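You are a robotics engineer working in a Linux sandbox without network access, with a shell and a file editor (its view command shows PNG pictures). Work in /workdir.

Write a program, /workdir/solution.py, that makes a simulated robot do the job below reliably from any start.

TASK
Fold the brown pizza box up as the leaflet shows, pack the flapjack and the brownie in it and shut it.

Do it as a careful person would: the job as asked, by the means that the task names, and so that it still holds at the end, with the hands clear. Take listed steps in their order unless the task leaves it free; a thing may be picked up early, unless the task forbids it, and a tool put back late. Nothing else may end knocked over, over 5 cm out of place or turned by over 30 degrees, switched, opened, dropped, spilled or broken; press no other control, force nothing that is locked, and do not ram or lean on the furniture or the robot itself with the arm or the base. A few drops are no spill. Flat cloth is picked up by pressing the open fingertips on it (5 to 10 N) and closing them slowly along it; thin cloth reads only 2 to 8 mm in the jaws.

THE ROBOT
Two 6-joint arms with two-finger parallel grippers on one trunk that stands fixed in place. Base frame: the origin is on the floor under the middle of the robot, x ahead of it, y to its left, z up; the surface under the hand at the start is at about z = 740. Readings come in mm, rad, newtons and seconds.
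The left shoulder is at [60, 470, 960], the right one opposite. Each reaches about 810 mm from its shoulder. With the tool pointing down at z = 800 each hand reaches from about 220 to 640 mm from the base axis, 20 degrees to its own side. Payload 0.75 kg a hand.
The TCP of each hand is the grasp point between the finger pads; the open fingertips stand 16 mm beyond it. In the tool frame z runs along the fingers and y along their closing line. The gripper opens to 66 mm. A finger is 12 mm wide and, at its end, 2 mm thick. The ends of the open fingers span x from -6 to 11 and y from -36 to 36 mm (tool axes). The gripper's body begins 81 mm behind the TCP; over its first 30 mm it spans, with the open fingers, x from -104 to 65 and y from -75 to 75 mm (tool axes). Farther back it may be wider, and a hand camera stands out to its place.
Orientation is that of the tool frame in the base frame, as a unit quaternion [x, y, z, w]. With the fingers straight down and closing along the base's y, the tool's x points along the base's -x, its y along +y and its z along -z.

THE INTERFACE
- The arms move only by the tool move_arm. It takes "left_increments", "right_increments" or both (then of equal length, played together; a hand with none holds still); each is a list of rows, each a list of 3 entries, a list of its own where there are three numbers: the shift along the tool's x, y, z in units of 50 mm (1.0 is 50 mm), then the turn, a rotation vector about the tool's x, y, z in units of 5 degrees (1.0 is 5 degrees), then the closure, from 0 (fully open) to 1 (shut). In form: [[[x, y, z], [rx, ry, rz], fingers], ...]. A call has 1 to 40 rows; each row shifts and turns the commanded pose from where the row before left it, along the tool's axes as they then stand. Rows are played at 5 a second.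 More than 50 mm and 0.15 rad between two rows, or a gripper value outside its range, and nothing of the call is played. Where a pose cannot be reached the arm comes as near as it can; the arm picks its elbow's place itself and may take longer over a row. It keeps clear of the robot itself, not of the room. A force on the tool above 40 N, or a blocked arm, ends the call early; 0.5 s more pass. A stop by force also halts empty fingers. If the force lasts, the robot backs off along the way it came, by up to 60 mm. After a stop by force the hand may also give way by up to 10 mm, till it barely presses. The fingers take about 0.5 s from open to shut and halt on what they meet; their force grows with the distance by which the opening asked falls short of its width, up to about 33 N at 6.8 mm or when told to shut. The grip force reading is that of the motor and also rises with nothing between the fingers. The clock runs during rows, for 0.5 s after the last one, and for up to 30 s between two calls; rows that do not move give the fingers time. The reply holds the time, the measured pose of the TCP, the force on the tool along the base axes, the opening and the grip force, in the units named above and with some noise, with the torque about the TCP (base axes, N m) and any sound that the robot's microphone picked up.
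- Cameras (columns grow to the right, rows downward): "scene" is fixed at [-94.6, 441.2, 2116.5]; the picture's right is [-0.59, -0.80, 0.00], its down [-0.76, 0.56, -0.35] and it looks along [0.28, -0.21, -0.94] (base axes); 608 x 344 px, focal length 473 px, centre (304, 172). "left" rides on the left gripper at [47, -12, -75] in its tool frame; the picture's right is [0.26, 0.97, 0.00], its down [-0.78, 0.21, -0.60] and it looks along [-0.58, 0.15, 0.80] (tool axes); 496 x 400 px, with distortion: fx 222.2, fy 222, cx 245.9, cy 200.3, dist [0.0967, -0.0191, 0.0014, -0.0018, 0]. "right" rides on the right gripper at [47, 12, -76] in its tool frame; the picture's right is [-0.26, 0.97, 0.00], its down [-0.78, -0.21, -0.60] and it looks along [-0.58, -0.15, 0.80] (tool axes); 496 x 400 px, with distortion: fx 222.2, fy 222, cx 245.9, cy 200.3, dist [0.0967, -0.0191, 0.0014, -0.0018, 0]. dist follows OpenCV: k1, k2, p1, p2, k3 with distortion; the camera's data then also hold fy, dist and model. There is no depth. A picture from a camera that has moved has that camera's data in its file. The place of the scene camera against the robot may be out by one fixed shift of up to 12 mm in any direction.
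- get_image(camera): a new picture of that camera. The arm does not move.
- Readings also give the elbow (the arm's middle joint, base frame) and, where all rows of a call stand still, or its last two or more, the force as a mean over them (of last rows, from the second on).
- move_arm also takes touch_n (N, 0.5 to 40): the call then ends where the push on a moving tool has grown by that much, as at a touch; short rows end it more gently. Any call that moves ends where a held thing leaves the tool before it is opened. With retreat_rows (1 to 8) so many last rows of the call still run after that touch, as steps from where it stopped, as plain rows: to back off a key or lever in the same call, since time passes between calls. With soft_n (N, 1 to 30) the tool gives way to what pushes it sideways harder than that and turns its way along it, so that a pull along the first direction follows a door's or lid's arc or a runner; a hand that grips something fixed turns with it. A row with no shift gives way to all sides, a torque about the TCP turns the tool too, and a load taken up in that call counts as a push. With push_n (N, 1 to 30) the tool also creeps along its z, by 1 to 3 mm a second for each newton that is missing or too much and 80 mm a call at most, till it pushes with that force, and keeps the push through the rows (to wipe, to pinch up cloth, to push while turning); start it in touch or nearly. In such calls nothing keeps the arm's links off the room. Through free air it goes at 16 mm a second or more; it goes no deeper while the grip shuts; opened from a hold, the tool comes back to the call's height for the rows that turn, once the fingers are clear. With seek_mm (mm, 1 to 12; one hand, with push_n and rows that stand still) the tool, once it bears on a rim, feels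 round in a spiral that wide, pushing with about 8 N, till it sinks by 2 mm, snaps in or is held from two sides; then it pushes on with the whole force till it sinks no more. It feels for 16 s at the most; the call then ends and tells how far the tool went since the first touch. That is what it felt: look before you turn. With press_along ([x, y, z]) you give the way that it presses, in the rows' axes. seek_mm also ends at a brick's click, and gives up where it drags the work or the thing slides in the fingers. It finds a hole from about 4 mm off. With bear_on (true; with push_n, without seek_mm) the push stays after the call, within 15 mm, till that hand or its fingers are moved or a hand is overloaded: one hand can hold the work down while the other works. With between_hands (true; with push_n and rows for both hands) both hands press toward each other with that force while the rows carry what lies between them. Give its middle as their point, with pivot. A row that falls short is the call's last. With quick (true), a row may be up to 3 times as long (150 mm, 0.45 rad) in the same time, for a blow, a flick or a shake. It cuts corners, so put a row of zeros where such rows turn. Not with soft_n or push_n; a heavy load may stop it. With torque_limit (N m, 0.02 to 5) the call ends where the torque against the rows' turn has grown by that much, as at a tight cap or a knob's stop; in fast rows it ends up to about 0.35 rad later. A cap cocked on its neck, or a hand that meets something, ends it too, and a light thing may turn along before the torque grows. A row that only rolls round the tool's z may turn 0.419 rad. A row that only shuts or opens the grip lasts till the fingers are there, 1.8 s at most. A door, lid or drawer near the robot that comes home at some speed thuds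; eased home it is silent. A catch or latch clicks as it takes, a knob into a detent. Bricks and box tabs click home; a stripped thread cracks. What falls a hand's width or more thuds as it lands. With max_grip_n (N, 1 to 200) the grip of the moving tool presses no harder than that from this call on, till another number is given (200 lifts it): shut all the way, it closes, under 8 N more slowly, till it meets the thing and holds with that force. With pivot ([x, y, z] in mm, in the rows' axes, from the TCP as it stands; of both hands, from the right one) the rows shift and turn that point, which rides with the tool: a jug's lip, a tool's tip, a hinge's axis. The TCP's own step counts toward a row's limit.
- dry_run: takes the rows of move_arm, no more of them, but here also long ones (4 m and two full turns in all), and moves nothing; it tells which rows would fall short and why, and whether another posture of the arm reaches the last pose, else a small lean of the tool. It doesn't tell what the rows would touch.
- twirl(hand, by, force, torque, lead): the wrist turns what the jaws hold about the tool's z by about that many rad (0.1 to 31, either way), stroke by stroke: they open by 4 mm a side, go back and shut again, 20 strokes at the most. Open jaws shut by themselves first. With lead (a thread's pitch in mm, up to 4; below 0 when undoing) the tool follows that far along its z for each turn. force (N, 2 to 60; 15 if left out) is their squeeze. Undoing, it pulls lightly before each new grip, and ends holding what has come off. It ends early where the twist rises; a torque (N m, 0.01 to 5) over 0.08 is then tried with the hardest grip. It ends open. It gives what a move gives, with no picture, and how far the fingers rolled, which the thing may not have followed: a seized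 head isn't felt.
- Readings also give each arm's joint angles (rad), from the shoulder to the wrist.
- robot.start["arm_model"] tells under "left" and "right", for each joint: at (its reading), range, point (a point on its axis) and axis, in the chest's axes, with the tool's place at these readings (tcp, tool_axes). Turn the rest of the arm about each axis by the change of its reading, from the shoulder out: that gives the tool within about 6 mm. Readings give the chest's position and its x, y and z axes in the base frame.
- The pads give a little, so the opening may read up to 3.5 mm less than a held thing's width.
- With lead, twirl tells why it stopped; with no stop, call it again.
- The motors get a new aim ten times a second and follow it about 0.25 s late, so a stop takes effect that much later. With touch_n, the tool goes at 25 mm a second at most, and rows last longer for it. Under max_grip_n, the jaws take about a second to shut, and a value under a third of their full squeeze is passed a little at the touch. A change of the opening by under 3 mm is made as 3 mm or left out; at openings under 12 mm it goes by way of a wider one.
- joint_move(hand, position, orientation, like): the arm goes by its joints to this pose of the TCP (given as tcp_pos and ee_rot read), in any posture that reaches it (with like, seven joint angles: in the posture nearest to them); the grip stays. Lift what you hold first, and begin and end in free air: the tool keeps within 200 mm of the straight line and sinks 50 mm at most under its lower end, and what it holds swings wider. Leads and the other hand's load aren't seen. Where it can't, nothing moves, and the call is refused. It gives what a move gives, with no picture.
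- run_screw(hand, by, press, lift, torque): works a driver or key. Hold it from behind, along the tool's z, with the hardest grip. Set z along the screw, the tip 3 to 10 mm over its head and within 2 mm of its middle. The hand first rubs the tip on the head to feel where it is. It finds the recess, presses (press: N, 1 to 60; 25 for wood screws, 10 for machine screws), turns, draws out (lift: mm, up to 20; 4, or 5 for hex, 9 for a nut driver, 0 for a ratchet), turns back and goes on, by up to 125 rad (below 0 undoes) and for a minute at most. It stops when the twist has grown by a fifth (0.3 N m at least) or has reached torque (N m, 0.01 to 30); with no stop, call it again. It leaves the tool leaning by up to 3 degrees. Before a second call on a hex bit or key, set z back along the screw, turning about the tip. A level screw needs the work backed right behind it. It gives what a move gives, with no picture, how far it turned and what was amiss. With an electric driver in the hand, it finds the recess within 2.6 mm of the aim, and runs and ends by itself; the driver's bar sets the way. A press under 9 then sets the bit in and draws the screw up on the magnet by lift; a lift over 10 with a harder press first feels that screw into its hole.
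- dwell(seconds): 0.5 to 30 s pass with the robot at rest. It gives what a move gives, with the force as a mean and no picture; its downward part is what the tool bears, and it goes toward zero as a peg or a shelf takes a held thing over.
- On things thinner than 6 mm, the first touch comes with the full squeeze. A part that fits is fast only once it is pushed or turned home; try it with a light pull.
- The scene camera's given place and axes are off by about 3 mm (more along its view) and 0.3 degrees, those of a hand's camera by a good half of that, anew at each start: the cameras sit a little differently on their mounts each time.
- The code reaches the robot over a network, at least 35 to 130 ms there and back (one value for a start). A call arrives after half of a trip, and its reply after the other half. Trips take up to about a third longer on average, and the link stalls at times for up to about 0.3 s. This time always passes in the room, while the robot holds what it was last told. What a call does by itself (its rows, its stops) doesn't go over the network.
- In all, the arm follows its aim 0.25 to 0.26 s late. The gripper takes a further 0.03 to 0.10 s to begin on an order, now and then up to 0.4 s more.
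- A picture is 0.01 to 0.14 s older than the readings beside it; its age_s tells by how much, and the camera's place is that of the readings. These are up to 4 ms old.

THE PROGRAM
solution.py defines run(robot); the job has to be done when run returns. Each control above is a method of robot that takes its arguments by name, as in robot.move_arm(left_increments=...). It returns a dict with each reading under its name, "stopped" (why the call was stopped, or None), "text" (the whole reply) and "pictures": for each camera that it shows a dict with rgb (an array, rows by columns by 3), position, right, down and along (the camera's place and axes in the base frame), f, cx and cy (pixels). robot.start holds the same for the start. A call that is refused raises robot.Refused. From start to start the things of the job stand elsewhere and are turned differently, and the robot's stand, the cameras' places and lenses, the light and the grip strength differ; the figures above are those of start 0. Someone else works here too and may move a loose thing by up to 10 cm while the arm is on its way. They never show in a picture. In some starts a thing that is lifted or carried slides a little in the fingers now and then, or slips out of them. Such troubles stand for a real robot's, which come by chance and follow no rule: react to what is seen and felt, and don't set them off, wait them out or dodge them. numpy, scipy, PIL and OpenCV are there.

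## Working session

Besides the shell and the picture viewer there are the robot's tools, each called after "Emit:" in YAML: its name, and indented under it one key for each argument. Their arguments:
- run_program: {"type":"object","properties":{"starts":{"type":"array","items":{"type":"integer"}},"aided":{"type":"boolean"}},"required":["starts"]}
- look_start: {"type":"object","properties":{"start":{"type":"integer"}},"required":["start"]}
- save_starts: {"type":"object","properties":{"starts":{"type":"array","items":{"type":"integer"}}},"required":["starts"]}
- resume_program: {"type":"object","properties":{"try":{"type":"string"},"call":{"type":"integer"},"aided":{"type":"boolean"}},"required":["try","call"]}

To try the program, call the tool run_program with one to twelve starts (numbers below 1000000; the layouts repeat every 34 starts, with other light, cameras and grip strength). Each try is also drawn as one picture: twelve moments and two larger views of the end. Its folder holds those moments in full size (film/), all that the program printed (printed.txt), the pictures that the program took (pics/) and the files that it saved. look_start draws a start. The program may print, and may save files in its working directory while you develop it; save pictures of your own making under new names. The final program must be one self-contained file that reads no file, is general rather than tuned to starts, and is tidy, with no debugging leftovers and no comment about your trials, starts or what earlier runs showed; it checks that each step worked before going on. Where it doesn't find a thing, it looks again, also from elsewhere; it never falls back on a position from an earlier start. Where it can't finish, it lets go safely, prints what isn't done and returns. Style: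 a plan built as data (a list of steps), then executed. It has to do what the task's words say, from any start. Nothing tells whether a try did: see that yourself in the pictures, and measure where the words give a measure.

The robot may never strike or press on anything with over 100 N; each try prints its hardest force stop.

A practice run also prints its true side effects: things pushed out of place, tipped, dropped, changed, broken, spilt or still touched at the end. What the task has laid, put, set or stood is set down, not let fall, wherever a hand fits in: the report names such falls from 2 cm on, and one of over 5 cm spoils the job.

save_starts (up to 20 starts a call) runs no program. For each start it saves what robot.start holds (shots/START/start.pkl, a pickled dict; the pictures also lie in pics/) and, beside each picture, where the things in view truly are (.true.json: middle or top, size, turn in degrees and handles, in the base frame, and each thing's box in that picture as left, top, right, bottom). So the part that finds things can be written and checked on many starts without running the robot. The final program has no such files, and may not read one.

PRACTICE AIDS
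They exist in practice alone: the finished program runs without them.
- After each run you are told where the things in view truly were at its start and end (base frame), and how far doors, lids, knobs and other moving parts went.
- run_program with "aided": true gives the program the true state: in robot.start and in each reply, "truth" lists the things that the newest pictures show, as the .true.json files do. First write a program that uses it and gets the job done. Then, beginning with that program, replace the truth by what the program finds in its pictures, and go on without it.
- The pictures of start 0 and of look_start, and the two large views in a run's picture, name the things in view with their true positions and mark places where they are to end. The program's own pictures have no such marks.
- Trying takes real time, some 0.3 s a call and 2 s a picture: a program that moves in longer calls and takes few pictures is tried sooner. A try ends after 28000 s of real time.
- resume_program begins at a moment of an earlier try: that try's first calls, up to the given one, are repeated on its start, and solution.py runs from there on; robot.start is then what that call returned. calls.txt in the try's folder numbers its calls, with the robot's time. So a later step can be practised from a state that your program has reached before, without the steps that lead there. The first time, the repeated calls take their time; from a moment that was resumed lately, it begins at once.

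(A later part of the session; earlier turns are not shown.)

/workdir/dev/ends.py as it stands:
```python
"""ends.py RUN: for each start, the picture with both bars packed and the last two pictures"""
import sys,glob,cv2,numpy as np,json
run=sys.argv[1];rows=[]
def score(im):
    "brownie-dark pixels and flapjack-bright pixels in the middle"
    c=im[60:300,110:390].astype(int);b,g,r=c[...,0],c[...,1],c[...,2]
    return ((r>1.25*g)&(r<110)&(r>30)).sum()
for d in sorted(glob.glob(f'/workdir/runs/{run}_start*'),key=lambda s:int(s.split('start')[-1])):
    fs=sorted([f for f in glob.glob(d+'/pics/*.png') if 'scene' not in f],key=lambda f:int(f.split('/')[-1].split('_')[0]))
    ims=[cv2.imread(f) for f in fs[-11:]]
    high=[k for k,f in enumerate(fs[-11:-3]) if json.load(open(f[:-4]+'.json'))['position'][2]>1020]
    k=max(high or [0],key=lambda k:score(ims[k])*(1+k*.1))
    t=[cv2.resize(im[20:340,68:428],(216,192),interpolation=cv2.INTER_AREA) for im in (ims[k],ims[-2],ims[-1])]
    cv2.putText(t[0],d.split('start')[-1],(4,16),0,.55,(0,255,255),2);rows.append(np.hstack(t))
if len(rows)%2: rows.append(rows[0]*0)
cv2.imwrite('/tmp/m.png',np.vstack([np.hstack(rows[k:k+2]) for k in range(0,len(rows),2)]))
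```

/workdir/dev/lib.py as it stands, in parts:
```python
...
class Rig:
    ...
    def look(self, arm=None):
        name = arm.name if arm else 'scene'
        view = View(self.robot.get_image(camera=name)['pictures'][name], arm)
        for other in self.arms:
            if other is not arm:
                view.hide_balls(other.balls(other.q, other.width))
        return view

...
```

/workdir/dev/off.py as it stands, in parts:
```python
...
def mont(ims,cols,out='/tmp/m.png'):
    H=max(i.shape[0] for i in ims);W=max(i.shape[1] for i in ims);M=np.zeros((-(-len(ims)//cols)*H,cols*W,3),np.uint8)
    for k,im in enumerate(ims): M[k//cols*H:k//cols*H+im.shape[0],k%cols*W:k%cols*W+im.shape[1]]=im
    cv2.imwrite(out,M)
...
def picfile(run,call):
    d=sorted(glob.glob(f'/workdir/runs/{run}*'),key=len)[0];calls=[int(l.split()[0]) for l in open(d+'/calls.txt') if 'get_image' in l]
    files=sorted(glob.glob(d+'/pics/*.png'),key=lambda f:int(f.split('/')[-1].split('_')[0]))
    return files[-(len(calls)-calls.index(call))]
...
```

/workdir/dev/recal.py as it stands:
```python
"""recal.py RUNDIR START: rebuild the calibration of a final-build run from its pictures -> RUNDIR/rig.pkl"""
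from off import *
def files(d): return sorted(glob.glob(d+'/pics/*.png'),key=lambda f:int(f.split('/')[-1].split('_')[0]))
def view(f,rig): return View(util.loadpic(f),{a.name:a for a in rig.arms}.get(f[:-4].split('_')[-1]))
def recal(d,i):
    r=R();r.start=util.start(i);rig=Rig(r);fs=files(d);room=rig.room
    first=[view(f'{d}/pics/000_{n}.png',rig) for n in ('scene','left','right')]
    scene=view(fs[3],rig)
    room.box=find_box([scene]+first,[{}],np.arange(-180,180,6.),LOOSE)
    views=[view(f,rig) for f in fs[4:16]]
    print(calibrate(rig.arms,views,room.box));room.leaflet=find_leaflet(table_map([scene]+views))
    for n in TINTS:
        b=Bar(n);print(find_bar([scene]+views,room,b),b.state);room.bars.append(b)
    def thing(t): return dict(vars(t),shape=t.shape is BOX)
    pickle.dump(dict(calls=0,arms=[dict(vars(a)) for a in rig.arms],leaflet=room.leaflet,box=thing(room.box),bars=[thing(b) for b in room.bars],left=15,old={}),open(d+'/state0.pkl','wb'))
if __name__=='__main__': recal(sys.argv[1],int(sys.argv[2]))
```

Emit:
run_program:
  starts: [150,151,152,153,154,155,156,157,158,159,160,161]
  aided: false

```text
start 150: the program ran to its end; ended at 1283 s after 454 calls; force stops 0; side effects: none; picture: runs/103_start150/film.png
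truly, at the start (base frame, mm): brown pizza box middle [433.0, 253.0, 741.0], turned 27.0 degrees; flapjack middle [319.0, -83.0, 748.0], turned 93.0 degrees; brown pizza box inside top [432.0, 255.0, 743.0], turned 27.0 degrees; brownie middle [489.0, -136.0, 748.0], turned -51.0 degrees; brown pizza box left side middle [331.0, 201.0, 741.0], turned to 0.0 degrees (shut 90.0, open 0.0); brown pizza box back wall middle [378.0, 360.0, 741.0], turned to -0.0 degrees (shut 90.0, open 0.0); brown pizza box left back ear middle [277.0, 306.0, 741.0], turned to 0.0 degrees (shut 90.0, open 0.0); brown pizza box right side middle [536.0, 306.0, 741.0], turned to -0.0 degrees (shut 90.0, open 0.0); brown pizza box front wall middle [488.0, 146.0, 741.0], turned to -0.0 degrees (shut 90.0, open 0.0); brown pizza box right back ear middle [482.0, 410.0, 741.0], turned to 0.0 degrees (shut 90.0, open 0.0); brown pizza box left front ear middle [384.0, 96.0, 741.0], turned to -0.0 degrees (shut 90.0, open 0.0); brown pizza box lid middle [326.0, 463.0, 741.0], turned to 0.0 degrees (shut 90.0, open 0.0); brown pizza box wall top middle [502.0, 118.0, 741.0], turned to -0.0 degrees (shut 90.0, open 0.0); brown pizza box left lid wing middle [231.0, 418.0, 741.0], turned to 0.0 degrees (shut 90.0, open 0.0); brown pizza box right front ear middle [589.0, 201.0, 741.0], turned to -0.0 degrees (shut 90.0, open 0.0); brown pizza box inner wall middle [517.0, 90.0, 741.0], turned to -0.0 degrees (shut 90.0, open 0.0)
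truly, at the end (base frame, mm): 
truly, parts that move: brown pizza box left side turns from 90 (shut) to 0 (open) degrees: 0 at the start, 0 to 155.4 on the way, 90.5 at the end; brown pizza box back wall turns from 90 (shut) to 0 (open) degrees: -0 at the start, -0.8 to 90.4 on the way, 87.9 at the end; brown pizza box left back ear turns from 90 (shut) to 0 (open) degrees: 0 at the start, -60.4 to 146 on the way, 89.5 at the end; brown pizza box right side turns from 90 (shut) to 0 (open) degrees: -0 at the start, -0 to 160.3 on the way, 90.5 at the end; brown pizza box front wall turns from 90 (shut) to 0 (open) degrees: -0 at the start, -0.6 to 90.5 on the way, 89.6 at the end; brown pizza box right back ear turns from 90 (shut) to 0 (open) degrees: 0 at the start, -75.8 to 151.4 on the way, 89.5 at the end; brown pizza box left front ear turns from 90 (shut) to 0 (open) degrees: -0 at the start, -60.4 to 150.7 on the way, 89.6 at the end; brown pizza box lid turns from 90 (shut) to 0 (open) degrees: 0 at the start, -1.3 to 94.3 on the way, 94 at the end
The box is folded, packed and shut.

start 151: the program ran to its end; ended at 1474 s after 519 calls; force stops 0; side effects: none; picture: runs/103_start151/film.png
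truly, at the start (base frame, mm): brown pizza box middle [369.0, 173.0, 741.0], turned 46.0 degrees; flapjack middle [570.0, -89.0, 748.0], turned -129.0 degrees; brown pizza box inside top [368.0, 175.0, 743.0], turned 46.0 degrees; brownie middle [635.0, 138.0, 748.0], turned -120.0 degrees; leaflet middle [497.0, 470.0, 873.0], turned -41.0 degrees; brown pizza box right back ear middle [364.0, 338.0, 741.0], turned to 0.0 degrees (shut 90.0, open 0.0); brown pizza box right side middle [449.0, 256.0, 741.0], turned to -0.0 degrees (shut 90.0, open 0.0); brown pizza box right lid wing middle [270.0, 414.0, 741.0], turned to 0.0 degrees (shut 90.0, open 0.0); brown pizza box back wall middle [283.0, 257.0, 741.0], turned to -0.0 degrees (shut 90.0, open 0.0); brown pizza box right front ear middle [534.0, 175.0, 741.0], turned to -0.0 degrees (shut 90.0, open 0.0); brown pizza box lid middle [200.0, 337.0, 741.0], turned to 0.0 degrees (shut 90.0, open 0.0); brown pizza box front wall middle [456.0, 90.0, 741.0], turned to -0.0 degrees (shut 90.0, open 0.0); brown pizza box wall top middle [479.0, 68.0, 741.0], turned to -0.0 degrees (shut 90.0, open 0.0); brown pizza box left back ear middle [205.0, 172.0, 741.0], turned to 0.0 degrees (shut 90.0, open 0.0); brown pizza box left side middle [289.0, 91.0, 741.0], turned to 0.0 degrees (shut 90.0, open 0.0); brown pizza box inner wall middle [501.0, 46.0, 741.0], turned to -0.0 degrees (shut 90.0, open 0.0)
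truly, at the end (base frame, mm): leaflet middle [497.0, 470.0, 873.0], turned -41.0 degrees
truly, parts that move: brown pizza box right back ear turns from 90 (shut) to 0 (open) degrees: 0 at the start, -63.9 to 149.8 on the way, 89.5 at the end; brown pizza box right side turns from 90 (shut) to 0 (open) degrees: -0 at the start, -0 to 156.6 on the way, 89.9 at the end; brown pizza box right lid wing turns from 90 (shut) to 0 (open) degrees: 0 at the start, 0 to 158.1 on the way, 93.4 at the end; brown pizza box back wall turns from 90 (shut) to 0 (open) degrees: -0 at the start, -1.1 to 90.4 on the way, 87.8 at the end; brown pizza box right front ear turns from 90 (shut) to 0 (open) degrees: -0 at the start, -64 to 149.9 on the way, 89.6 at the end; brown pizza box lid turns from 90 (shut) to 0 (open) degrees: 0 at the start, -1.5 to 93.1 on the way, 93.1 at the end; brown pizza box front wall turns from 90 (shut) to 0 (open) degrees: -0 at the start, -1.5 to 90.5 on the way, 89.6 at the end; brown pizza box wall top turns from 90 (shut) to 0 (open) degrees: -0 at the start, -0.2 to 98.2 on the way, 80.2 at the end
fold up the right wall: stopped in row 11 (left hand): the held thing left the tool; the commanded pose is now the measured one
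The box is folded, packed and shut.

start 152: the program ran to its end; ended at 1390 s after 505 calls; force stops 1, the hardest at 40 N; side effects: none; picture: runs/103_start152/film.png
truly, at the start (base frame, mm): brown pizza box middle [420.0, 144.0, 741.0], turned -3.0 degrees; flapjack middle [329.0, -164.0, 748.0], turned -96.0 degrees; brown pizza box inside top [420.0, 145.0, 743.0], turned -3.0 degrees; brownie middle [504.0, -155.0, 748.0], turned -126.0 degrees; brown pizza box left back ear middle [311.0, 267.0, 741.0], turned to 0.0 degrees (shut 90.0, open 0.0); brown pizza box left side middle [305.0, 150.0, 741.0], turned to 0.0 degrees (shut 90.0, open 0.0); brown pizza box back wall middle [426.0, 264.0, 741.0], turned to -0.0 degrees (shut 90.0, open 0.0); brown pizza box left front ear middle [299.0, 32.0, 741.0], turned to -0.0 degrees (shut 90.0, open 0.0); brown pizza box inner wall middle [410.0, -40.0, 741.0], turned to -0.0 degrees (shut 90.0, open 0.0); brown pizza box right back ear middle [541.0, 255.0, 741.0], turned to 0.0 degrees (shut 90.0, open 0.0); brown pizza box wall top middle [412.0, -8.0, 741.0], turned to -0.0 degrees (shut 90.0, open 0.0); brown pizza box left lid wing middle [328.0, 387.0, 741.0], turned to 0.0 degrees (shut 90.0, open 0.0); brown pizza box lid middle [432.0, 378.0, 741.0], turned to 0.0 degrees (shut 90.0, open 0.0); brown pizza box right side middle [535.0, 137.0, 741.0], turned to -0.0 degrees (shut 90.0, open 0.0); brown pizza box front wall middle [413.0, 23.0, 741.0], turned to -0.0 degrees (shut 90.0, open 0.0); brown pizza box right lid wing middle [536.0, 376.0, 741.0], turned to 0.0 degrees (shut 90.0, open 0.0)
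truly, at the end (base frame, mm): 
truly, parts that move: brown pizza box left back ear turns from 90 (shut) to 0 (open) degrees: 0 at the start, -56 to 149.9 on the way, 89.5 at the end; brown pizza box left side turns from 90 (shut) to 0 (open) degrees: 0 at the start, 0 to 154.1 on the way, 90.5 at the end; brown pizza box back wall turns from 90 (shut) to 0 (open) degrees: -0 at the start, -1.4 to 90.4 on the way, 87.9 at the end; brown pizza box left front ear turns from 90 (shut) to 0 (open) degrees: -0 at the start, -56 to 151 on the way, 89.6 at the end; brown pizza box inner wall turns from 90 (shut) to 0 (open) degrees: -0 at the start, -0 to 98.2 on the way, 95.3 at the end; brown pizza box right back ear turns from 90 (shut) to 0 (open) degrees: 0 at the start, -72.9 to 149.4 on the way, 89.5 at the end; brown pizza box wall top turns from 90 (shut) to 0 (open) degrees: -0 at the start, -0.2 to 98.1 on the way, 84 at the end; brown pizza box left lid wing turns from 90 (shut) to 0 (open) degrees: 0 at the start, 0 to 160.2 on the way, 94.7 at the end
fold up the right wall: a thing is not where it was
fold up the right wall: stopped in row 4 (right hand): the force on the tool passed its limit at 40 N (the readings are from after the stop); the commanded pose is now the measured one
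The box is folded, packed and shut.

start 153: the program ran to its end; ended at 1429 s after 495 calls; force stops 0; side effects: none; picture: runs/103_start153/film.png
truly, at the start (base frame, mm): brown pizza box middle [424.0, 237.0, 741.0], turned -2.0 degrees; flapjack middle [250.0, -48.0, 748.0], turned -3.0 degrees; brown pizza box inside top [424.0, 238.0, 743.0], turned -2.0 degrees; brownie middle [527.0, -109.0, 748.0], turned 0.0 degrees; brown pizza box back wall middle [428.0, 357.0, 741.0], turned to -0.0 degrees (shut 90.0, open 0.0); brown pizza box right side middle [539.0, 233.0, 741.0], turned to -0.0 degrees (shut 90.0, open 0.0); brown pizza box left side middle [309.0, 240.0, 741.0], turned to 0.0 degrees (shut 90.0, open 0.0); brown pizza box right back ear middle [543.0, 350.0, 741.0], turned to 0.0 degrees (shut 90.0, open 0.0); brown pizza box left back ear middle [313.0, 358.0, 741.0], turned to 0.0 degrees (shut 90.0, open 0.0); brown pizza box front wall middle [420.0, 116.0, 741.0], turned to -0.0 degrees (shut 90.0, open 0.0); brown pizza box wall top middle [419.0, 84.0, 741.0], turned to -0.0 degrees (shut 90.0, open 0.0); brown pizza box right front ear middle [535.0, 115.0, 741.0], turned to -0.0 degrees (shut 90.0, open 0.0); brown pizza box left front ear middle [305.0, 123.0, 741.0], turned to -0.0 degrees (shut 90.0, open 0.0); brown pizza box lid middle [432.0, 472.0, 741.0], turned to 0.0 degrees (shut 90.0, open 0.0); brown pizza box inner wall middle [418.0, 53.0, 741.0], turned to -0.0 degrees (shut 90.0, open 0.0); leaflet middle [728.0, 295.0, 873.0], turned -89.0 degrees
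truly, at the end (base frame, mm): 
truly, parts that move: brown pizza box back wall turns from 90 (shut) to 0 (open) degrees: -0 at the start, -1.1 to 90.4 on the way, 87.9 at the end; brown pizza box right side turns from 90 (shut) to 0 (open) degrees: -0 at the start, -0 to 159.2 on the way, 90.3 at the end; brown pizza box left side turns from 90 (shut) to 0 (open) degrees: 0 at the start, 0 to 153.9 on the way, 90 at the end; brown pizza box right back ear turns from 90 (shut) to 0 (open) degrees: 0 at the start, -72.4 to 151 on the way, 89.5 at the end; brown pizza box left back ear turns from 90 (shut) to 0 (open) degrees: 0 at the start, -55.2 to 151.5 on the way, 89.5 at the end; brown pizza box front wall turns from 90 (shut) to 0 (open) degrees: -0 at the start, -0.3 to 90.5 on the way, 89.6 at the end; brown pizza box wall top turns from 90 (shut) to 0 (open) degrees: -0 at the start, -0.2 to 98.1 on the way, 81 at the end; brown pizza box right front ear turns from 90 (shut) to 0 (open) degrees: -0 at the start, -72.4 to 150.9 on the way, 89.6 at the end
The box is folded, packed and shut.

start 154: the program ran to its end; ended at 1292 s after 472 calls; force stops 0; side effects: none; picture: runs/103_start154/film.png
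truly, at the start (base frame, mm): brown pizza box middle [378.0, 222.0, 741.0], turned 19.0 degrees; flapjack middle [313.0, -178.0, 748.0], turned 60.0 degrees; brown pizza box inside top [377.0, 223.0, 743.0], turned 19.0 degrees; brownie middle [447.0, -33.0, 748.0], turned 126.0 degrees; brown pizza box inner wall middle [437.0, 48.0, 741.0], turned to -0.0 degrees (shut 90.0, open 0.0); brown pizza box left front ear middle [307.0, 73.0, 741.0], turned to -0.0 degrees (shut 90.0, open 0.0); brown pizza box wall top middle [427.0, 78.0, 741.0], turned to -0.0 degrees (shut 90.0, open 0.0); brown pizza box left side middle [269.0, 184.0, 741.0], turned to 0.0 degrees (shut 90.0, open 0.0); brown pizza box back wall middle [339.0, 336.0, 741.0], turned to -0.0 degrees (shut 90.0, open 0.0); brown pizza box front wall middle [417.0, 108.0, 741.0], turned to -0.0 degrees (shut 90.0, open 0.0); brown pizza box right side middle [487.0, 259.0, 741.0], turned to -0.0 degrees (shut 90.0, open 0.0); brown pizza box left back ear middle [231.0, 296.0, 741.0], turned to 0.0 degrees (shut 90.0, open 0.0); brown pizza box right back ear middle [448.0, 370.0, 741.0], turned to 0.0 degrees (shut 90.0, open 0.0); brown pizza box right front ear middle [525.0, 148.0, 741.0], turned to -0.0 degrees (shut 90.0, open 0.0); brown pizza box lid middle [301.0, 444.0, 741.0], turned to 0.0 degrees (shut 90.0, open 0.0); leaflet middle [670.0, 307.0, 873.0], turned -90.0 degrees
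truly, at the end (base frame, mm): 
truly, parts that move: brown pizza box inner wall turns from 90 (shut) to 0 (open) degrees: -0 at the start, -0 to 110 on the way, 96.8 at the end; brown pizza box left front ear turns from 90 (shut) to 0 (open) degrees: -0 at the start, -52 to 151 on the way, 89.6 at the end; brown pizza box wall top turns from 90 (shut) to 0 (open) degrees: -0 at the start, -0.2 to 98.2 on the way, 82.4 at the end; brown pizza box left side turns from 90 (shut) to 0 (open) degrees: 0 at the start, 0 to 153 on the way, 90 at the end; brown pizza box back wall turns from 90 (shut) to 0 (open) degrees: -0 at the start, -0.9 to 90.4 on the way, 87.9 at the end; brown pizza box front wall turns from 90 (shut) to 0 (open) degrees: -0 at the start, -2.9 to 90.5 on the way, 89.6 at the end; brown pizza box right side turns from 90 (shut) to 0 (open) degrees: -0 at the start, -0 to 159.3 on the way, 90.8 at the end; brown pizza box left back ear turns from 90 (shut) to 0 (open) degrees: 0 at the start, -51.9 to 148.4 on the way, 89.5 at the end
fold up the right wall: stopped in row 6 (right hand): the held thing left the tool; the commanded pose is now the measured one
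The box is folded, packed and shut.

start 155: the program ran to its end; ended at 1294 s after 452 calls; force stops 0; side effects: none; picture: runs/103_start155/film.png
truly, at the start (base frame, mm): brown pizza box middle [298.0, 163.0, 741.0], turned 27.0 degrees; flapjack middle [318.0, -128.0, 748.0], turned 136.0 degrees; brown pizza box inside top [297.0, 164.0, 743.0], turned 27.0 degrees; brownie middle [525.0, -103.0, 748.0], turned -87.0 degrees; brown pizza box right side middle [400.0, 216.0, 741.0], turned to -0.0 degrees (shut 90.0, open 0.0); brown pizza box right back ear middle [346.0, 320.0, 741.0], turned to 0.0 degrees (shut 90.0, open 0.0); brown pizza box back wall middle [243.0, 269.0, 741.0], turned to -0.0 degrees (shut 90.0, open 0.0); brown pizza box right front ear middle [454.0, 111.0, 741.0], turned to -0.0 degrees (shut 90.0, open 0.0); leaflet middle [665.0, 211.0, 873.0], turned -90.0 degrees; brown pizza box right lid wing middle [281.0, 423.0, 741.0], turned to 0.0 degrees (shut 90.0, open 0.0); brown pizza box left front ear middle [250.0, 5.0, 741.0], turned to -0.0 degrees (shut 90.0, open 0.0); brown pizza box inner wall middle [383.0, 0.0, 741.0], turned to -0.0 degrees (shut 90.0, open 0.0); brown pizza box front wall middle [353.0, 56.0, 741.0], turned to -0.0 degrees (shut 90.0, open 0.0); brown pizza box wall top middle [368.0, 27.0, 741.0], turned to -0.0 degrees (shut 90.0, open 0.0); brown pizza box lid middle [190.0, 371.0, 741.0], turned to -0.0 degrees (shut 90.0, open 0.0); brown pizza box left side middle [196.0, 109.0, 741.0], turned to 0.0 degrees (shut 90.0, open 0.0)
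truly, at the end (base frame, mm): 
truly, parts that move: brown pizza box right side turns from 90 (shut) to 0 (open) degrees: -0 at the start, -0 to 159.2 on the way, 90 at the end; brown pizza box right back ear turns from 90 (shut) to 0 (open) degrees: 0 at the start, -72.4 to 149.9 on the way, 89.5 at the end; brown pizza box back wall turns from 90 (shut) to 0 (open) degrees: -0 at the start, -0.8 to 90.4 on the way, 87.8 at the end; brown pizza box right front ear turns from 90 (shut) to 0 (open) degrees: -0 at the start, -72.4 to 149.7 on the way, 89.6 at the end; brown pizza box right lid wing turns from 90 (shut) to 0 (open) degrees: 0 at the start, 0 to 157.4 on the way, 93.1 at the end; brown pizza box left front ear turns from 90 (shut) to 0 (open) degrees: -0 at the start, -54 to 151.4 on the way, 89.6 at the end; brown pizza box inner wall turns from 90 (shut) to 0 (open) degrees: -0 at the start, -0 to 100 on the way, 98.5 at the end; brown pizza box front wall turns from 90 (shut) to 0 (open) degrees: -0 at the start, -1.6 to 90.5 on the way, 89.6 at the end
The box is folded, packed and shut.

start 156: the program ran to its end; ended at 1365 s after 500 calls; force stops 0; side effects: none; picture: runs/103_start156/film.png
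truly, at the start (base frame, mm): brown pizza box middle [366.0, 70.0, 741.0], turned 1.0 degrees; flapjack middle [230.0, -237.0, 748.0], turned 90.0 degrees; brown pizza box inside top [366.0, 72.0, 743.0], turned 1.0 degrees; brownie middle [457.0, -251.0, 748.0], turned 156.0 degrees; brown pizza box left side middle [251.0, 68.0, 741.0], turned to 0.0 degrees (shut 90.0, open 0.0); brown pizza box inner wall middle [370.0, -113.0, 741.0], turned to -0.0 degrees (shut 90.0, open 0.0); brown pizza box wall top middle [369.0, -82.0, 741.0], turned to -0.0 degrees (shut 90.0, open 0.0); brown pizza box left front ear middle [254.0, -50.0, 741.0], turned to -0.0 degrees (shut 90.0, open 0.0); brown pizza box left back ear middle [248.0, 185.0, 741.0], turned to 0.0 degrees (shut 90.0, open 0.0); brown pizza box front wall middle [369.0, -50.0, 741.0], turned to -0.0 degrees (shut 90.0, open 0.0); brown pizza box back wall middle [363.0, 191.0, 741.0], turned to -0.0 degrees (shut 90.0, open 0.0); brown pizza box right side middle [481.0, 73.0, 741.0], turned to -0.0 degrees (shut 90.0, open 0.0); brown pizza box right front ear middle [484.0, -45.0, 741.0], turned to -0.0 degrees (shut 90.0, open 0.0); brown pizza box right back ear middle [478.0, 191.0, 741.0], turned to 0.0 degrees (shut 90.0, open 0.0); brown pizza box left lid wing middle [256.0, 307.0, 741.0], turned to 0.0 degrees (shut 90.0, open 0.0); brown pizza box lid middle [360.0, 306.0, 741.0], turned to 0.0 degrees (shut 90.0, open 0.0)
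truly, at the end (base frame, mm): 
truly, parts that move: brown pizza box left side turns from 90 (shut) to 0 (open) degrees: 0 at the start, 0 to 154.2 on the way, 90.1 at the end; brown pizza box inner wall turns from 90 (shut) to 0 (open) degrees: -0 at the start, -0 to 100.3 on the way, 96.7 at the end; brown pizza box wall top turns from 90 (shut) to 0 (open) degrees: -0 at the start, -0 to 98 on the way, 82.5 at the end; brown pizza box left front ear turns from 90 (shut) to 0 (open) degrees: -0 at the start, -56.1 to 150.6 on the way, 89.6 at the end; brown pizza box left back ear turns from 90 (shut) to 0 (open) degrees: 0 at the start, -56 to 147.8 on the way, 89.5 at the end; brown pizza box front wall turns from 90 (shut) to 0 (open) degrees: -0 at the start, -0 to 90.6 on the way, 89.6 at the end; brown pizza box back wall turns from 90 (shut) to 0 (open) degrees: -0 at the start, -0.7 to 90.4 on the way, 87.9 at the end; brown pizza box right side turns from 90 (shut) to 0 (open) degrees: -0 at the start, -0 to 158.1 on the way, 89.9 at the end
fold up the right wall: right hand out of reach, approached as far as the arm can: row 30 (row 30: the arm would meet the robot's body; short by 4.0 mm and 0.017 rad)
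fold up the right wall: stopped in row 6 (right hand): the held thing left the tool; the commanded pose is now the measured one
pack the flapjack: right hand out of reach, approached as far as the arm can: row 14 (row 14: the arm would meet the robot's body; short by 9.0 mm and 0.017 rad)
pack the flapjack: stopped in row 6 (right hand): the held thing left the tool; the commanded pose is now the measured one
pack the flapjack: a thing is not where it was
The box is folded, packed and shut.

start 157: the program ran to its end; ended at 1352 s after 485 calls; force stops 0; side effects: none; picture: runs/103_start157/film.png
truly, at the start (base frame, mm): brown pizza box middle [331.0, 264.0, 741.0], turned 29.0 degrees; flapjack middle [534.0, -30.0, 748.0], turned -161.0 degrees; brown pizza box inside top [330.0, 266.0, 743.0], turned 29.0 degrees; brownie middle [665.0, 211.0, 748.0], turned 167.0 degrees; brown pizza box back wall middle [273.0, 369.0, 741.0], turned to -0.0 degrees (shut 90.0, open 0.0); brown pizza box right back ear middle [375.0, 423.0, 741.0], turned to 0.0 degrees (shut 90.0, open 0.0); brown pizza box right side middle [432.0, 320.0, 741.0], turned to -0.0 degrees (shut 90.0, open 0.0); leaflet middle [507.0, 528.0, 873.0], turned -44.0 degrees; brown pizza box left back ear middle [174.0, 311.0, 741.0], turned to 0.0 degrees (shut 90.0, open 0.0); brown pizza box lid middle [217.0, 470.0, 741.0], turned to 0.0 degrees (shut 90.0, open 0.0); brown pizza box left side middle [230.0, 208.0, 741.0], turned to 0.0 degrees (shut 90.0, open 0.0); brown pizza box right lid wing middle [307.0, 524.0, 741.0], turned to 0.0 degrees (shut 90.0, open 0.0); brown pizza box front wall middle [389.0, 159.0, 741.0], turned to -0.0 degrees (shut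 90.0, open 0.0); brown pizza box right front ear middle [489.0, 217.0, 741.0], turned to -0.0 degrees (shut 90.0, open 0.0); brown pizza box wall top middle [405.0, 131.0, 741.0], turned to -0.0 degrees (shut 90.0, open 0.0); brown pizza box left front ear middle [287.0, 106.0, 741.0], turned to -0.0 degrees (shut 90.0, open 0.0)
truly, at the end (base frame, mm): leaflet middle [507.0, 528.0, 873.0], turned -44.0 degrees
truly, parts that move: brown pizza box back wall turns from 90 (shut) to 0 (open) degrees: -0 at the start, -1.8 to 90.4 on the way, 87.9 at the end; brown pizza box right back ear turns from 90 (shut) to 0 (open) degrees: 0 at the start, -59.4 to 150.9 on the way, 89.5 at the end; brown pizza box right side turns from 90 (shut) to 0 (open) degrees: -0 at the start, -0 to 155.4 on the way, 89.7 at the end; brown pizza box left back ear turns from 90 (shut) to 0 (open) degrees: 0 at the start, -55.5 to 150.7 on the way, 89.5 at the end; brown pizza box lid turns from 90 (shut) to 0 (open) degrees: 0 at the start, -1.3 to 94.2 on the way, 94.2 at the end; brown pizza box left side turns from 90 (shut) to 0 (open) degrees: 0 at the start, 0 to 154 on the way, 90.7 at the end; brown pizza box right lid wing turns from 90 (shut) to 0 (open) degrees: 0 at the start, 0 to 161.9 on the way, 95.8 at the end; brown pizza box front wall turns from 90 (shut) to 0 (open) degrees: -0 at the start, -1.6 to 90.5 on the way, 89.6 at the end
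fold up the flap: right hand out of reach, approached as far as the arm can: row 3 (row 3: the arm would meet the other arm; short by 20.0 mm and 0.017 rad)
The box is folded, packed and shut.

start 158: the program ran to its end; ended at 1277 s after 470 calls; force stops 0; side effects: none; picture: runs/103_start158/film.png
truly, at the start (base frame, mm): brown pizza box middle [312.0, 10.0, 741.0], turned 31.0 degrees; flapjack middle [221.0, -338.0, 748.0], turned 59.0 degrees; brown pizza box inside top [311.0, 11.0, 743.0], turned 31.0 degrees; brownie middle [404.0, -273.0, 748.0], turned 59.0 degrees; brown pizza box right side middle [410.0, 70.0, 741.0], turned to -0.0 degrees (shut 90.0, open 0.0); brown pizza box front wall middle [374.0, -93.0, 741.0], turned to -0.0 degrees (shut 90.0, open 0.0); brown pizza box right front ear middle [471.0, -31.0, 741.0], turned to -0.0 degrees (shut 90.0, open 0.0); brown pizza box wall top middle [391.0, -120.0, 741.0], turned to -0.0 degrees (shut 90.0, open 0.0); brown pizza box left side middle [213.0, -50.0, 741.0], turned to 0.0 degrees (shut 90.0, open 0.0); brown pizza box back wall middle [249.0, 113.0, 741.0], turned to -0.0 degrees (shut 90.0, open 0.0); brown pizza box inner wall middle [407.0, -147.0, 741.0], turned to -0.0 degrees (shut 90.0, open 0.0); brown pizza box right back ear middle [349.0, 170.0, 741.0], turned to 0.0 degrees (shut 90.0, open 0.0); brown pizza box left front ear middle [274.0, -150.0, 741.0], turned to -0.0 degrees (shut 90.0, open 0.0); leaflet middle [670.0, 80.0, 873.0], turned -89.0 degrees; brown pizza box lid middle [190.0, 211.0, 741.0], turned to -0.0 degrees (shut 90.0, open 0.0); brown pizza box right lid wing middle [277.0, 268.0, 741.0], turned to 0.0 degrees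 (shut 90.0, open 0.0)
truly, at the end (base frame, mm): 
truly, parts that move: brown pizza box right side turns from 90 (shut) to 0 (open) degrees: -0 at the start, -0 to 158.4 on the way, 91.2 at the end; brown pizza box front wall turns from 90 (shut) to 0 (open) degrees: -0 at the start, -0.4 to 90.5 on the way, 89.5 at the end; brown pizza box right front ear turns from 90 (shut) to 0 (open) degrees: -0 at the start, -69.6 to 148.9 on the way, 89.6 at the end; brown pizza box wall top turns from 90 (shut) to 0 (open) degrees: -0 at the start, -0.2 to 98.1 on the way, 83 at the end; brown pizza box left side turns from 90 (shut) to 0 (open) degrees: 0 at the start, 0 to 152.9 on the way, 90.4 at the end; brown pizza box back wall turns from 90 (shut) to 0 (open) degrees: -0 at the start, -0.9 to 90.4 on the way, 87.5 at the end; brown pizza box inner wall turns from 90 (shut) to 0 (open) degrees: -0 at the start, -0 to 100.3 on the way, 96.3 at the end; brown pizza box right back ear turns from 90 (shut) to 0 (open) degrees: 0 at the start, -69.5 to 151.6 on the way, 89.5 at the end
pack the flapjack: right hand out of reach, approached as far as the arm can: row 13 (row 13: the arm would meet the robot's body; short by 15.0 mm and 0.035 rad)
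shut the lid: the flap did not go in
The box is folded, packed and shut.

start 159: the program ran to its end; ended at 1771 s after 652 calls; force stops 0; side effects: none; picture: runs/103_start159/film.png
truly, at the start (base frame, mm): brown pizza box middle [363.0, 223.0, 741.0], turned 73.0 degrees; flapjack middle [430.0, -40.0, 748.0], turned 67.0 degrees; brown pizza box inside top [361.0, 223.0, 743.0], turned 73.0 degrees; brownie middle [568.0, -34.0, 748.0], turned 169.0 degrees; brown pizza box right side middle [396.0, 333.0, 741.0], turned to -0.0 degrees (shut 90.0, open 0.0); brown pizza box right back ear middle [284.0, 367.0, 741.0], turned to 0.0 degrees (shut 90.0, open 0.0); brown pizza box back wall middle [248.0, 258.0, 741.0], turned to -0.0 degrees (shut 90.0, open 0.0); leaflet middle [474.0, 523.0, 873.0], turned -46.0 degrees; brown pizza box right front ear middle [509.0, 299.0, 741.0], turned to -0.0 degrees (shut 90.0, open 0.0); brown pizza box front wall middle [478.0, 188.0, 741.0], turned to -0.0 degrees (shut 90.0, open 0.0); brown pizza box left side middle [329.0, 113.0, 741.0], turned to 0.0 degrees (shut 90.0, open 0.0); brown pizza box wall top middle [508.0, 179.0, 741.0], turned to -0.0 degrees (shut 90.0, open 0.0); brown pizza box left back ear middle [217.0, 147.0, 741.0], turned to 0.0 degrees (shut 90.0, open 0.0); brown pizza box left front ear middle [442.0, 79.0, 741.0], turned to -0.0 degrees (shut 90.0, open 0.0); brown pizza box inner wall middle [538.0, 169.0, 741.0], turned to -0.0 degrees (shut 90.0, open 0.0); brown pizza box lid middle [138.0, 291.0, 741.0], turned to 0.0 degrees (shut 90.0, open 0.0)
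truly, at the end (base frame, mm): brown pizza box middle [359.0, 67.0, 741.0], turned 9.0 degrees; flapjack middle [359.0, 103.0, 751.0], turned -80.0 degrees; brown pizza box inside top [358.0, 69.0, 743.0], turned 9.0 degrees; brown pizza box lid flap middle [309.0, 365.0, 859.0], turned to 67.2 degrees (shut 90.0, open 0.0); brown pizza box right lid wing middle [403.0, 295.0, 822.0], turned to 92.1 degrees (shut 90.0, open 0.0); leaflet middle [478.0, 524.0, 873.0], turned -46.0 degrees; brown pizza box left lid wing middle [244.0, 268.0, 822.0], turned to 93.5 degrees (shut 90.0, open 0.0); brown pizza box lid middle [322.0, 287.0, 800.0], turned to -1.3 degrees (shut 90.0, open 0.0)
truly, parts that move: brown pizza box right side turns from 90 (shut) to 0 (open) degrees: -0 at the start, -0 to 157.9 on the way, 90.2 at the end; brown pizza box right back ear turns from 90 (shut) to 0 (open) degrees: 0 at the start, -68 to 149.9 on the way, 84.7 at the end; brown pizza box back wall turns from 90 (shut) to 0 (open) degrees: -0 at the start, -1 to 72.7 on the way, 24.9 at the end; brown pizza box right front ear turns from 90 (shut) to 0 (open) degrees: -0 at the start, -68 to 149.2 on the way, 89.6 at the end; brown pizza box front wall turns from 90 (shut) to 0 (open) degrees: -0 at the start, -2.4 to 90.5 on the way, 89.6 at the end; brown pizza box left side turns from 90 (shut) to 0 (open) degrees: 0 at the start, 0 to 152.2 on the way, 91.3 at the end; brown pizza box wall top turns from 90 (shut) to 0 (open) degrees: -0 at the start, -0.2 to 98.2 on the way, 80 at the end; brown pizza box left back ear turns from 90 (shut) to 0 (open) degrees: 0 at the start, -49.2 to 151.5 on the way, 89.2 at the end
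pack the flapjack: a thing is not where it was
pack the brownie: stopped in row 31 (left hand): the held thing left the tool; the commanded pose is now the measured one
pack the brownie: the brownie was not found
pack the brownie: the brownie was not found
pack the brownie: the brownie was not found
pack the brownie: the brownie was not found
pack the brownie: the brownie was not found
Given up: could not pack the brownie. Not done: pack the brownie; shut the lid

start 160: the program ran to its end; ended at 1238 s after 445 calls; force stops 0; side effects: none; picture: runs/103_start160/film.png
truly, at the start (base frame, mm): brown pizza box middle [468.0, 274.0, 741.0], turned 10.0 degrees; flapjack middle [387.0, -24.0, 748.0], turned 71.0 degrees; brown pizza box inside top [468.0, 276.0, 743.0], turned 10.0 degrees; brownie middle [613.0, -176.0, 748.0], turned 118.0 degrees; brown pizza box back wall middle [447.0, 393.0, 741.0], turned to -0.0 degrees (shut 90.0, open 0.0); brown pizza box left back ear middle [334.0, 369.0, 741.0], turned to 0.0 degrees (shut 90.0, open 0.0); brown pizza box left side middle [355.0, 254.0, 741.0], turned to 0.0 degrees (shut 90.0, open 0.0); brown pizza box right back ear middle [561.0, 410.0, 741.0], turned to 0.0 degrees (shut 90.0, open 0.0); brown pizza box lid middle [426.0, 506.0, 741.0], turned to 0.0 degrees (shut 90.0, open 0.0); brown pizza box left lid wing middle [323.0, 490.0, 741.0], turned to 0.0 degrees (shut 90.0, open 0.0); brown pizza box right side middle [582.0, 295.0, 741.0], turned to -0.0 degrees (shut 90.0, open 0.0); brown pizza box right lid wing middle [528.0, 528.0, 741.0], turned to 0.0 degrees (shut 90.0, open 0.0); brown pizza box front wall middle [490.0, 156.0, 741.0], turned to -0.0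 degrees (shut 90.0, open 0.0); brown pizza box left front ear middle [376.0, 138.0, 741.0], turned to -0.0 degrees (shut 90.0, open 0.0); brown pizza box wall top middle [496.0, 124.0, 741.0], turned to -0.0 degrees (shut 90.0, open 0.0); brown pizza box right front ear middle [603.0, 179.0, 741.0], turned to -0.0 degrees (shut 90.0, open 0.0)
truly, at the end (base frame, mm): 
truly, parts that move: brown pizza box back wall turns from 90 (shut) to 0 (open) degrees: -0 at the start, -0.7 to 90.4 on the way, 87.9 at the end; brown pizza box left back ear turns from 90 (shut) to 0 (open) degrees: 0 at the start, -71.5 to 151 on the way, 89.5 at the end; brown pizza box left side turns from 90 (shut) to 0 (open) degrees: 0 at the start, 0 to 158.9 on the way, 91.1 at the end; brown pizza box right back ear turns from 90 (shut) to 0 (open) degrees: 0 at the start, -74 to 150.6 on the way, 89.5 at the end; brown pizza box lid turns from 90 (shut) to 0 (open) degrees: 0 at the start, -1.4 to 94.3 on the way, 94.2 at the end; brown pizza box left lid wing turns from 90 (shut) to 0 (open) degrees: 0 at the start, 0 to 158.8 on the way, 93.8 at the end; brown pizza box right side turns from 90 (shut) to 0 (open) degrees: -0 at the start, -0 to 159.7 on the way, 91.3 at the end; brown pizza box right lid wing turns from 90 (shut) to 0 (open) degrees: 0 at the start, 0 to 162.2 on the way, 95.4 at the end
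fold up the left wing: the finger slipped off the edge
The box is folded, packed and shut.

start 161: the program ran to its end; ended at 1382 s after 483 calls; force stops 0; side effects: none; picture: runs/103_start161/film.png
truly, at the start (base frame, mm): brown pizza box middle [335.0, 250.0, 741.0], turned 66.0 degrees; flapjack middle [546.0, -65.0, 748.0], turned 53.0 degrees; brown pizza box inside top [333.0, 251.0, 743.0], turned 66.0 degrees; brownie middle [598.0, 102.0, 748.0], turned -139.0 degrees; brown pizza box back wall middle [225.0, 299.0, 741.0], turned to -0.0 degrees (shut 90.0, open 0.0); brown pizza box right side middle [382.0, 355.0, 741.0], turned to -0.0 degrees (shut 90.0, open 0.0); brown pizza box right back ear middle [274.0, 403.0, 741.0], turned to 0.0 degrees (shut 90.0, open 0.0); brown pizza box left side middle [288.0, 145.0, 741.0], turned to 0.0 degrees (shut 90.0, open 0.0); brown pizza box left back ear middle [181.0, 193.0, 741.0], turned to 0.0 degrees (shut 90.0, open 0.0); brown pizza box front wall middle [445.0, 201.0, 741.0], turned to -0.0 degrees (shut 90.0, open 0.0); brown pizza box right front ear middle [489.0, 307.0, 741.0], turned to -0.0 degrees (shut 90.0, open 0.0); brown pizza box lid middle [120.0, 346.0, 741.0], turned to 0.0 degrees (shut 90.0, open 0.0); brown pizza box right lid wing middle [159.0, 443.0, 741.0], turned to 0.0 degrees (shut 90.0, open 0.0); leaflet middle [482.0, 567.0, 873.0], turned -46.0 degrees; brown pizza box wall top middle [474.0, 188.0, 741.0], turned to -0.0 degrees (shut 90.0, open 0.0); brown pizza box left front ear middle [395.0, 97.0, 741.0], turned to -0.0 degrees (shut 90.0, open 0.0)
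truly, at the end (base frame, mm): leaflet middle [482.0, 567.0, 873.0], turned -46.0 degrees
truly, parts that move: brown pizza box back wall turns from 90 (shut) to 0 (open) degrees: -0 at the start, -1.2 to 90.4 on the way, 87.9 at the end; brown pizza box right side turns from 90 (shut) to 0 (open) degrees: -0 at the start, -0 to 154.7 on the way, 89.9 at the end; brown pizza box right back ear turns from 90 (shut) to 0 (open) degrees: 0 at the start, -57.8 to 149.9 on the way, 89.5 at the end; brown pizza box left side turns from 90 (shut) to 0 (open) degrees: 0 at the start, 0 to 155 on the way, 91.1 at the end; brown pizza box left back ear turns from 90 (shut) to 0 (open) degrees: 0 at the start, -58.7 to 150.2 on the way, 89.5 at the end; brown pizza box front wall turns from 90 (shut) to 0 (open) degrees: -0 at the start, -1.3 to 90.5 on the way, 89.6 at the end; brown pizza box right front ear turns from 90 (shut) to 0 (open) degrees: -0 at the start, -57.8 to 147.6 on the way, 89.6 at the end; brown pizza box lid turns from 90 (shut) to 0 (open) degrees: 0 at the start, -1 to 94.3 on the way, 94.3 at the end
fold up the right wall: a thing is not where it was
The box is folded, packed and shut.
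```

```bash
cd /workdir; python3 dev/ends.py 103
```

```text
(no output)
```

View /tmp/m.png

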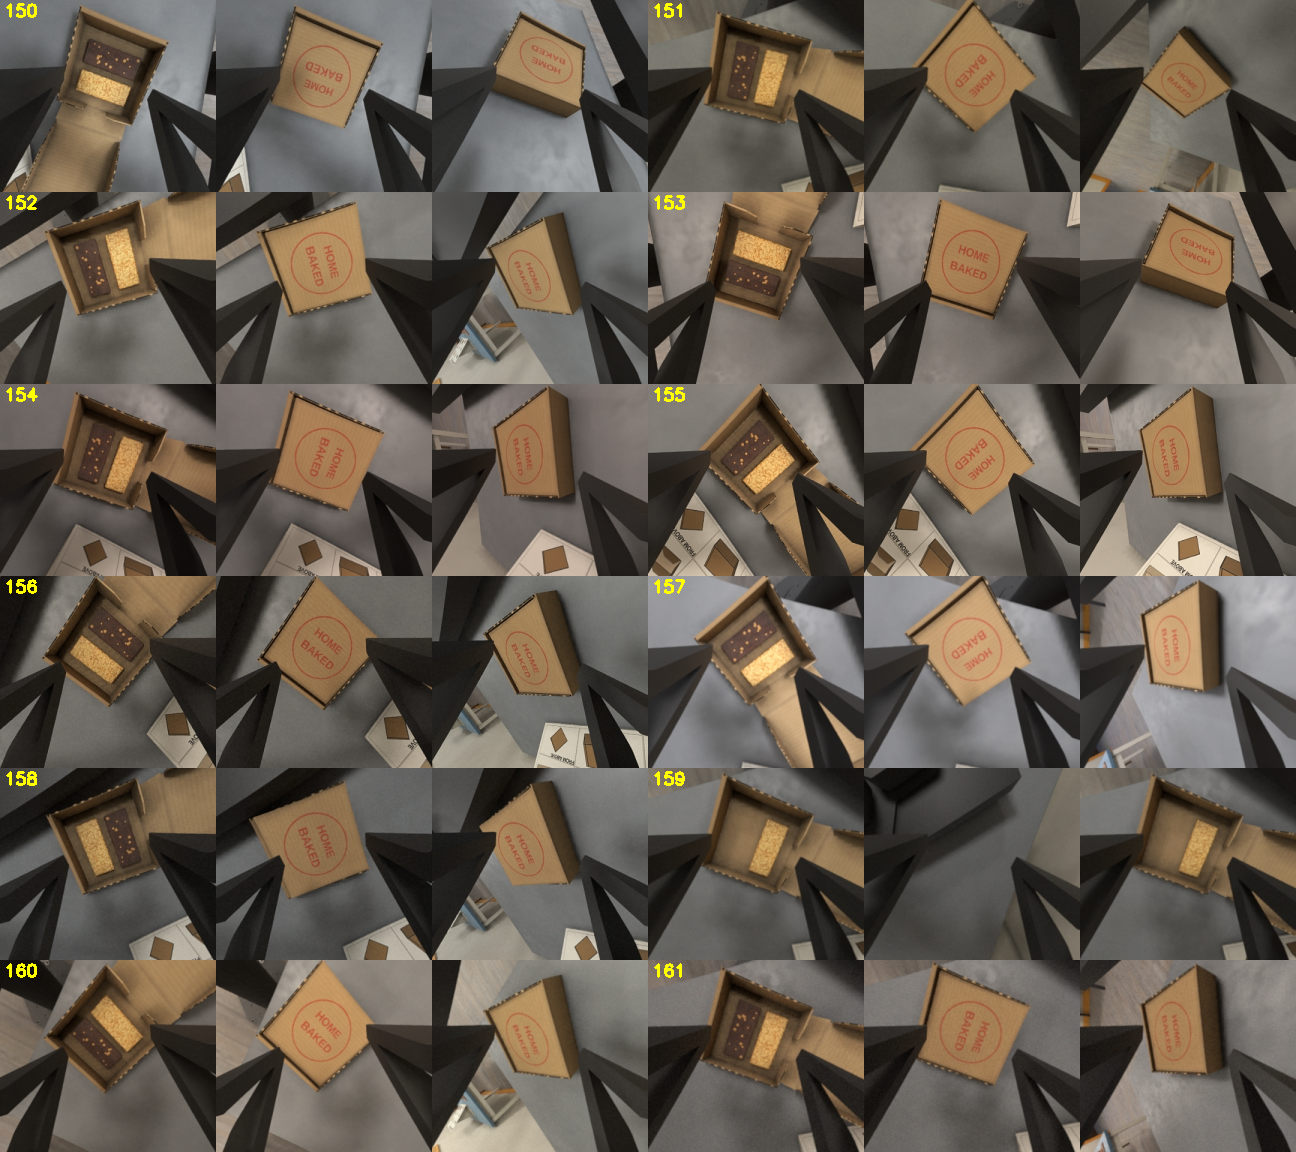

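View /workdir/runs/103_start159/film.png

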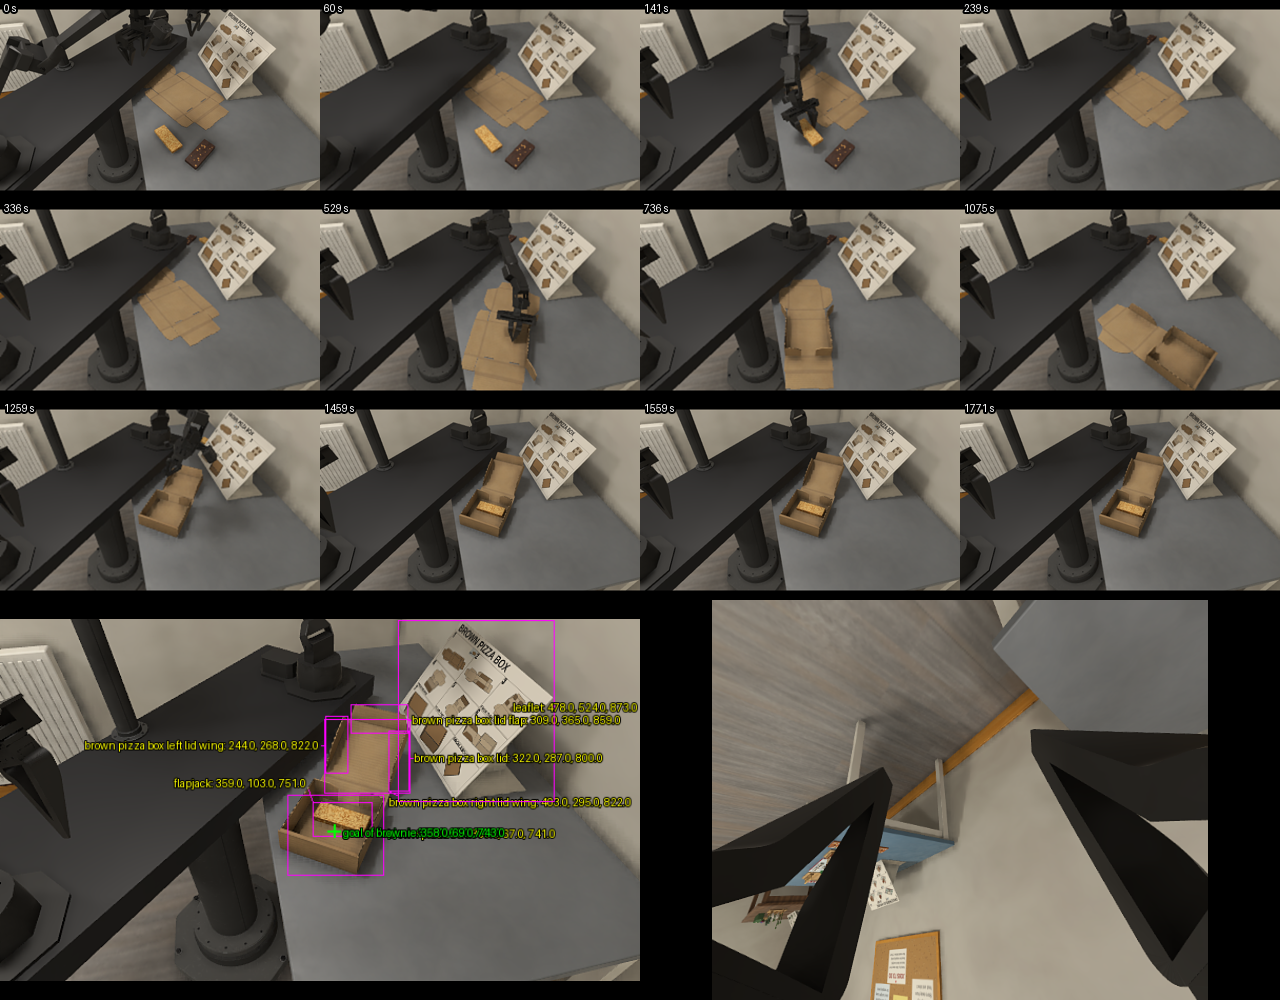

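```bash
cd /workdir && cat > /tmp/a.py <<'E'
from recal import *
d='runs/103_start159'
calls=[l.split() for l in open(d+'/calls.txt')]
pc=[(int(c[0]),c[1]) for c in calls if 'get_image' in c[-1]]
fs=files(d)[-len(pc):]
sel=[(c,f) for c,f in zip(pc,fs) if 1290<float(c[1])<1490]
ims=[]
for c,f in sel:
    im=cv2.resize(cv2.imread(f),(298,240));cv2.putText(im,f.split('/')[-1][:-4]+f' c{c[0]} {c[1]}',(3,15),0,.45,(0,255,255),1);ims.append(im)
print(len(ims));mont(ims[:25],5)
E
./py /tmp/a.py; awk '$2>1300 && $2<1400' runs/103_start159/calls.txt | tr '\n' '|'
```

```text
20
464 1302.5 s move_arm|465 1307.2 s move_arm|466 1309.5 s move_arm|467 1309.6 s get_image|468 1311.8 s move_arm|469 1322.6 s move_arm|470 1322.7 s get_image|471 1323.9 s move_arm|472 1324.0 s get_image|473 1325.2 s move_arm|474 1327.4 s move_arm|475 1336.2 s move_arm|476 1337.0 s move_arm|477 1340.2 s move_arm|478 1340.3 s get_image|479 1343.6 s move_arm|480 1347.0 s move_arm|481 1347.1 s get_image|482 1350.3 s move_arm|483 1353.5 s move_arm|484 1353.6 s get_image|485 1356.7 s move_arm|486 1357.0 s get_image|487 1362.8 s move_arm|488 1362.8 s get_image|489 1368.3 s move_arm|490 1379.1 s move_arm|491 1379.1 s get_image|492 1380.4 s move_arm|493 1380.5 s get_image|494 1382.0 s move_arm|495 1385.2 s move_arm|496 1387.0 s move_arm|497 1395.7 s move_arm|498 1397.9 s move_arm|499 1399.7 s move_arm|
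```

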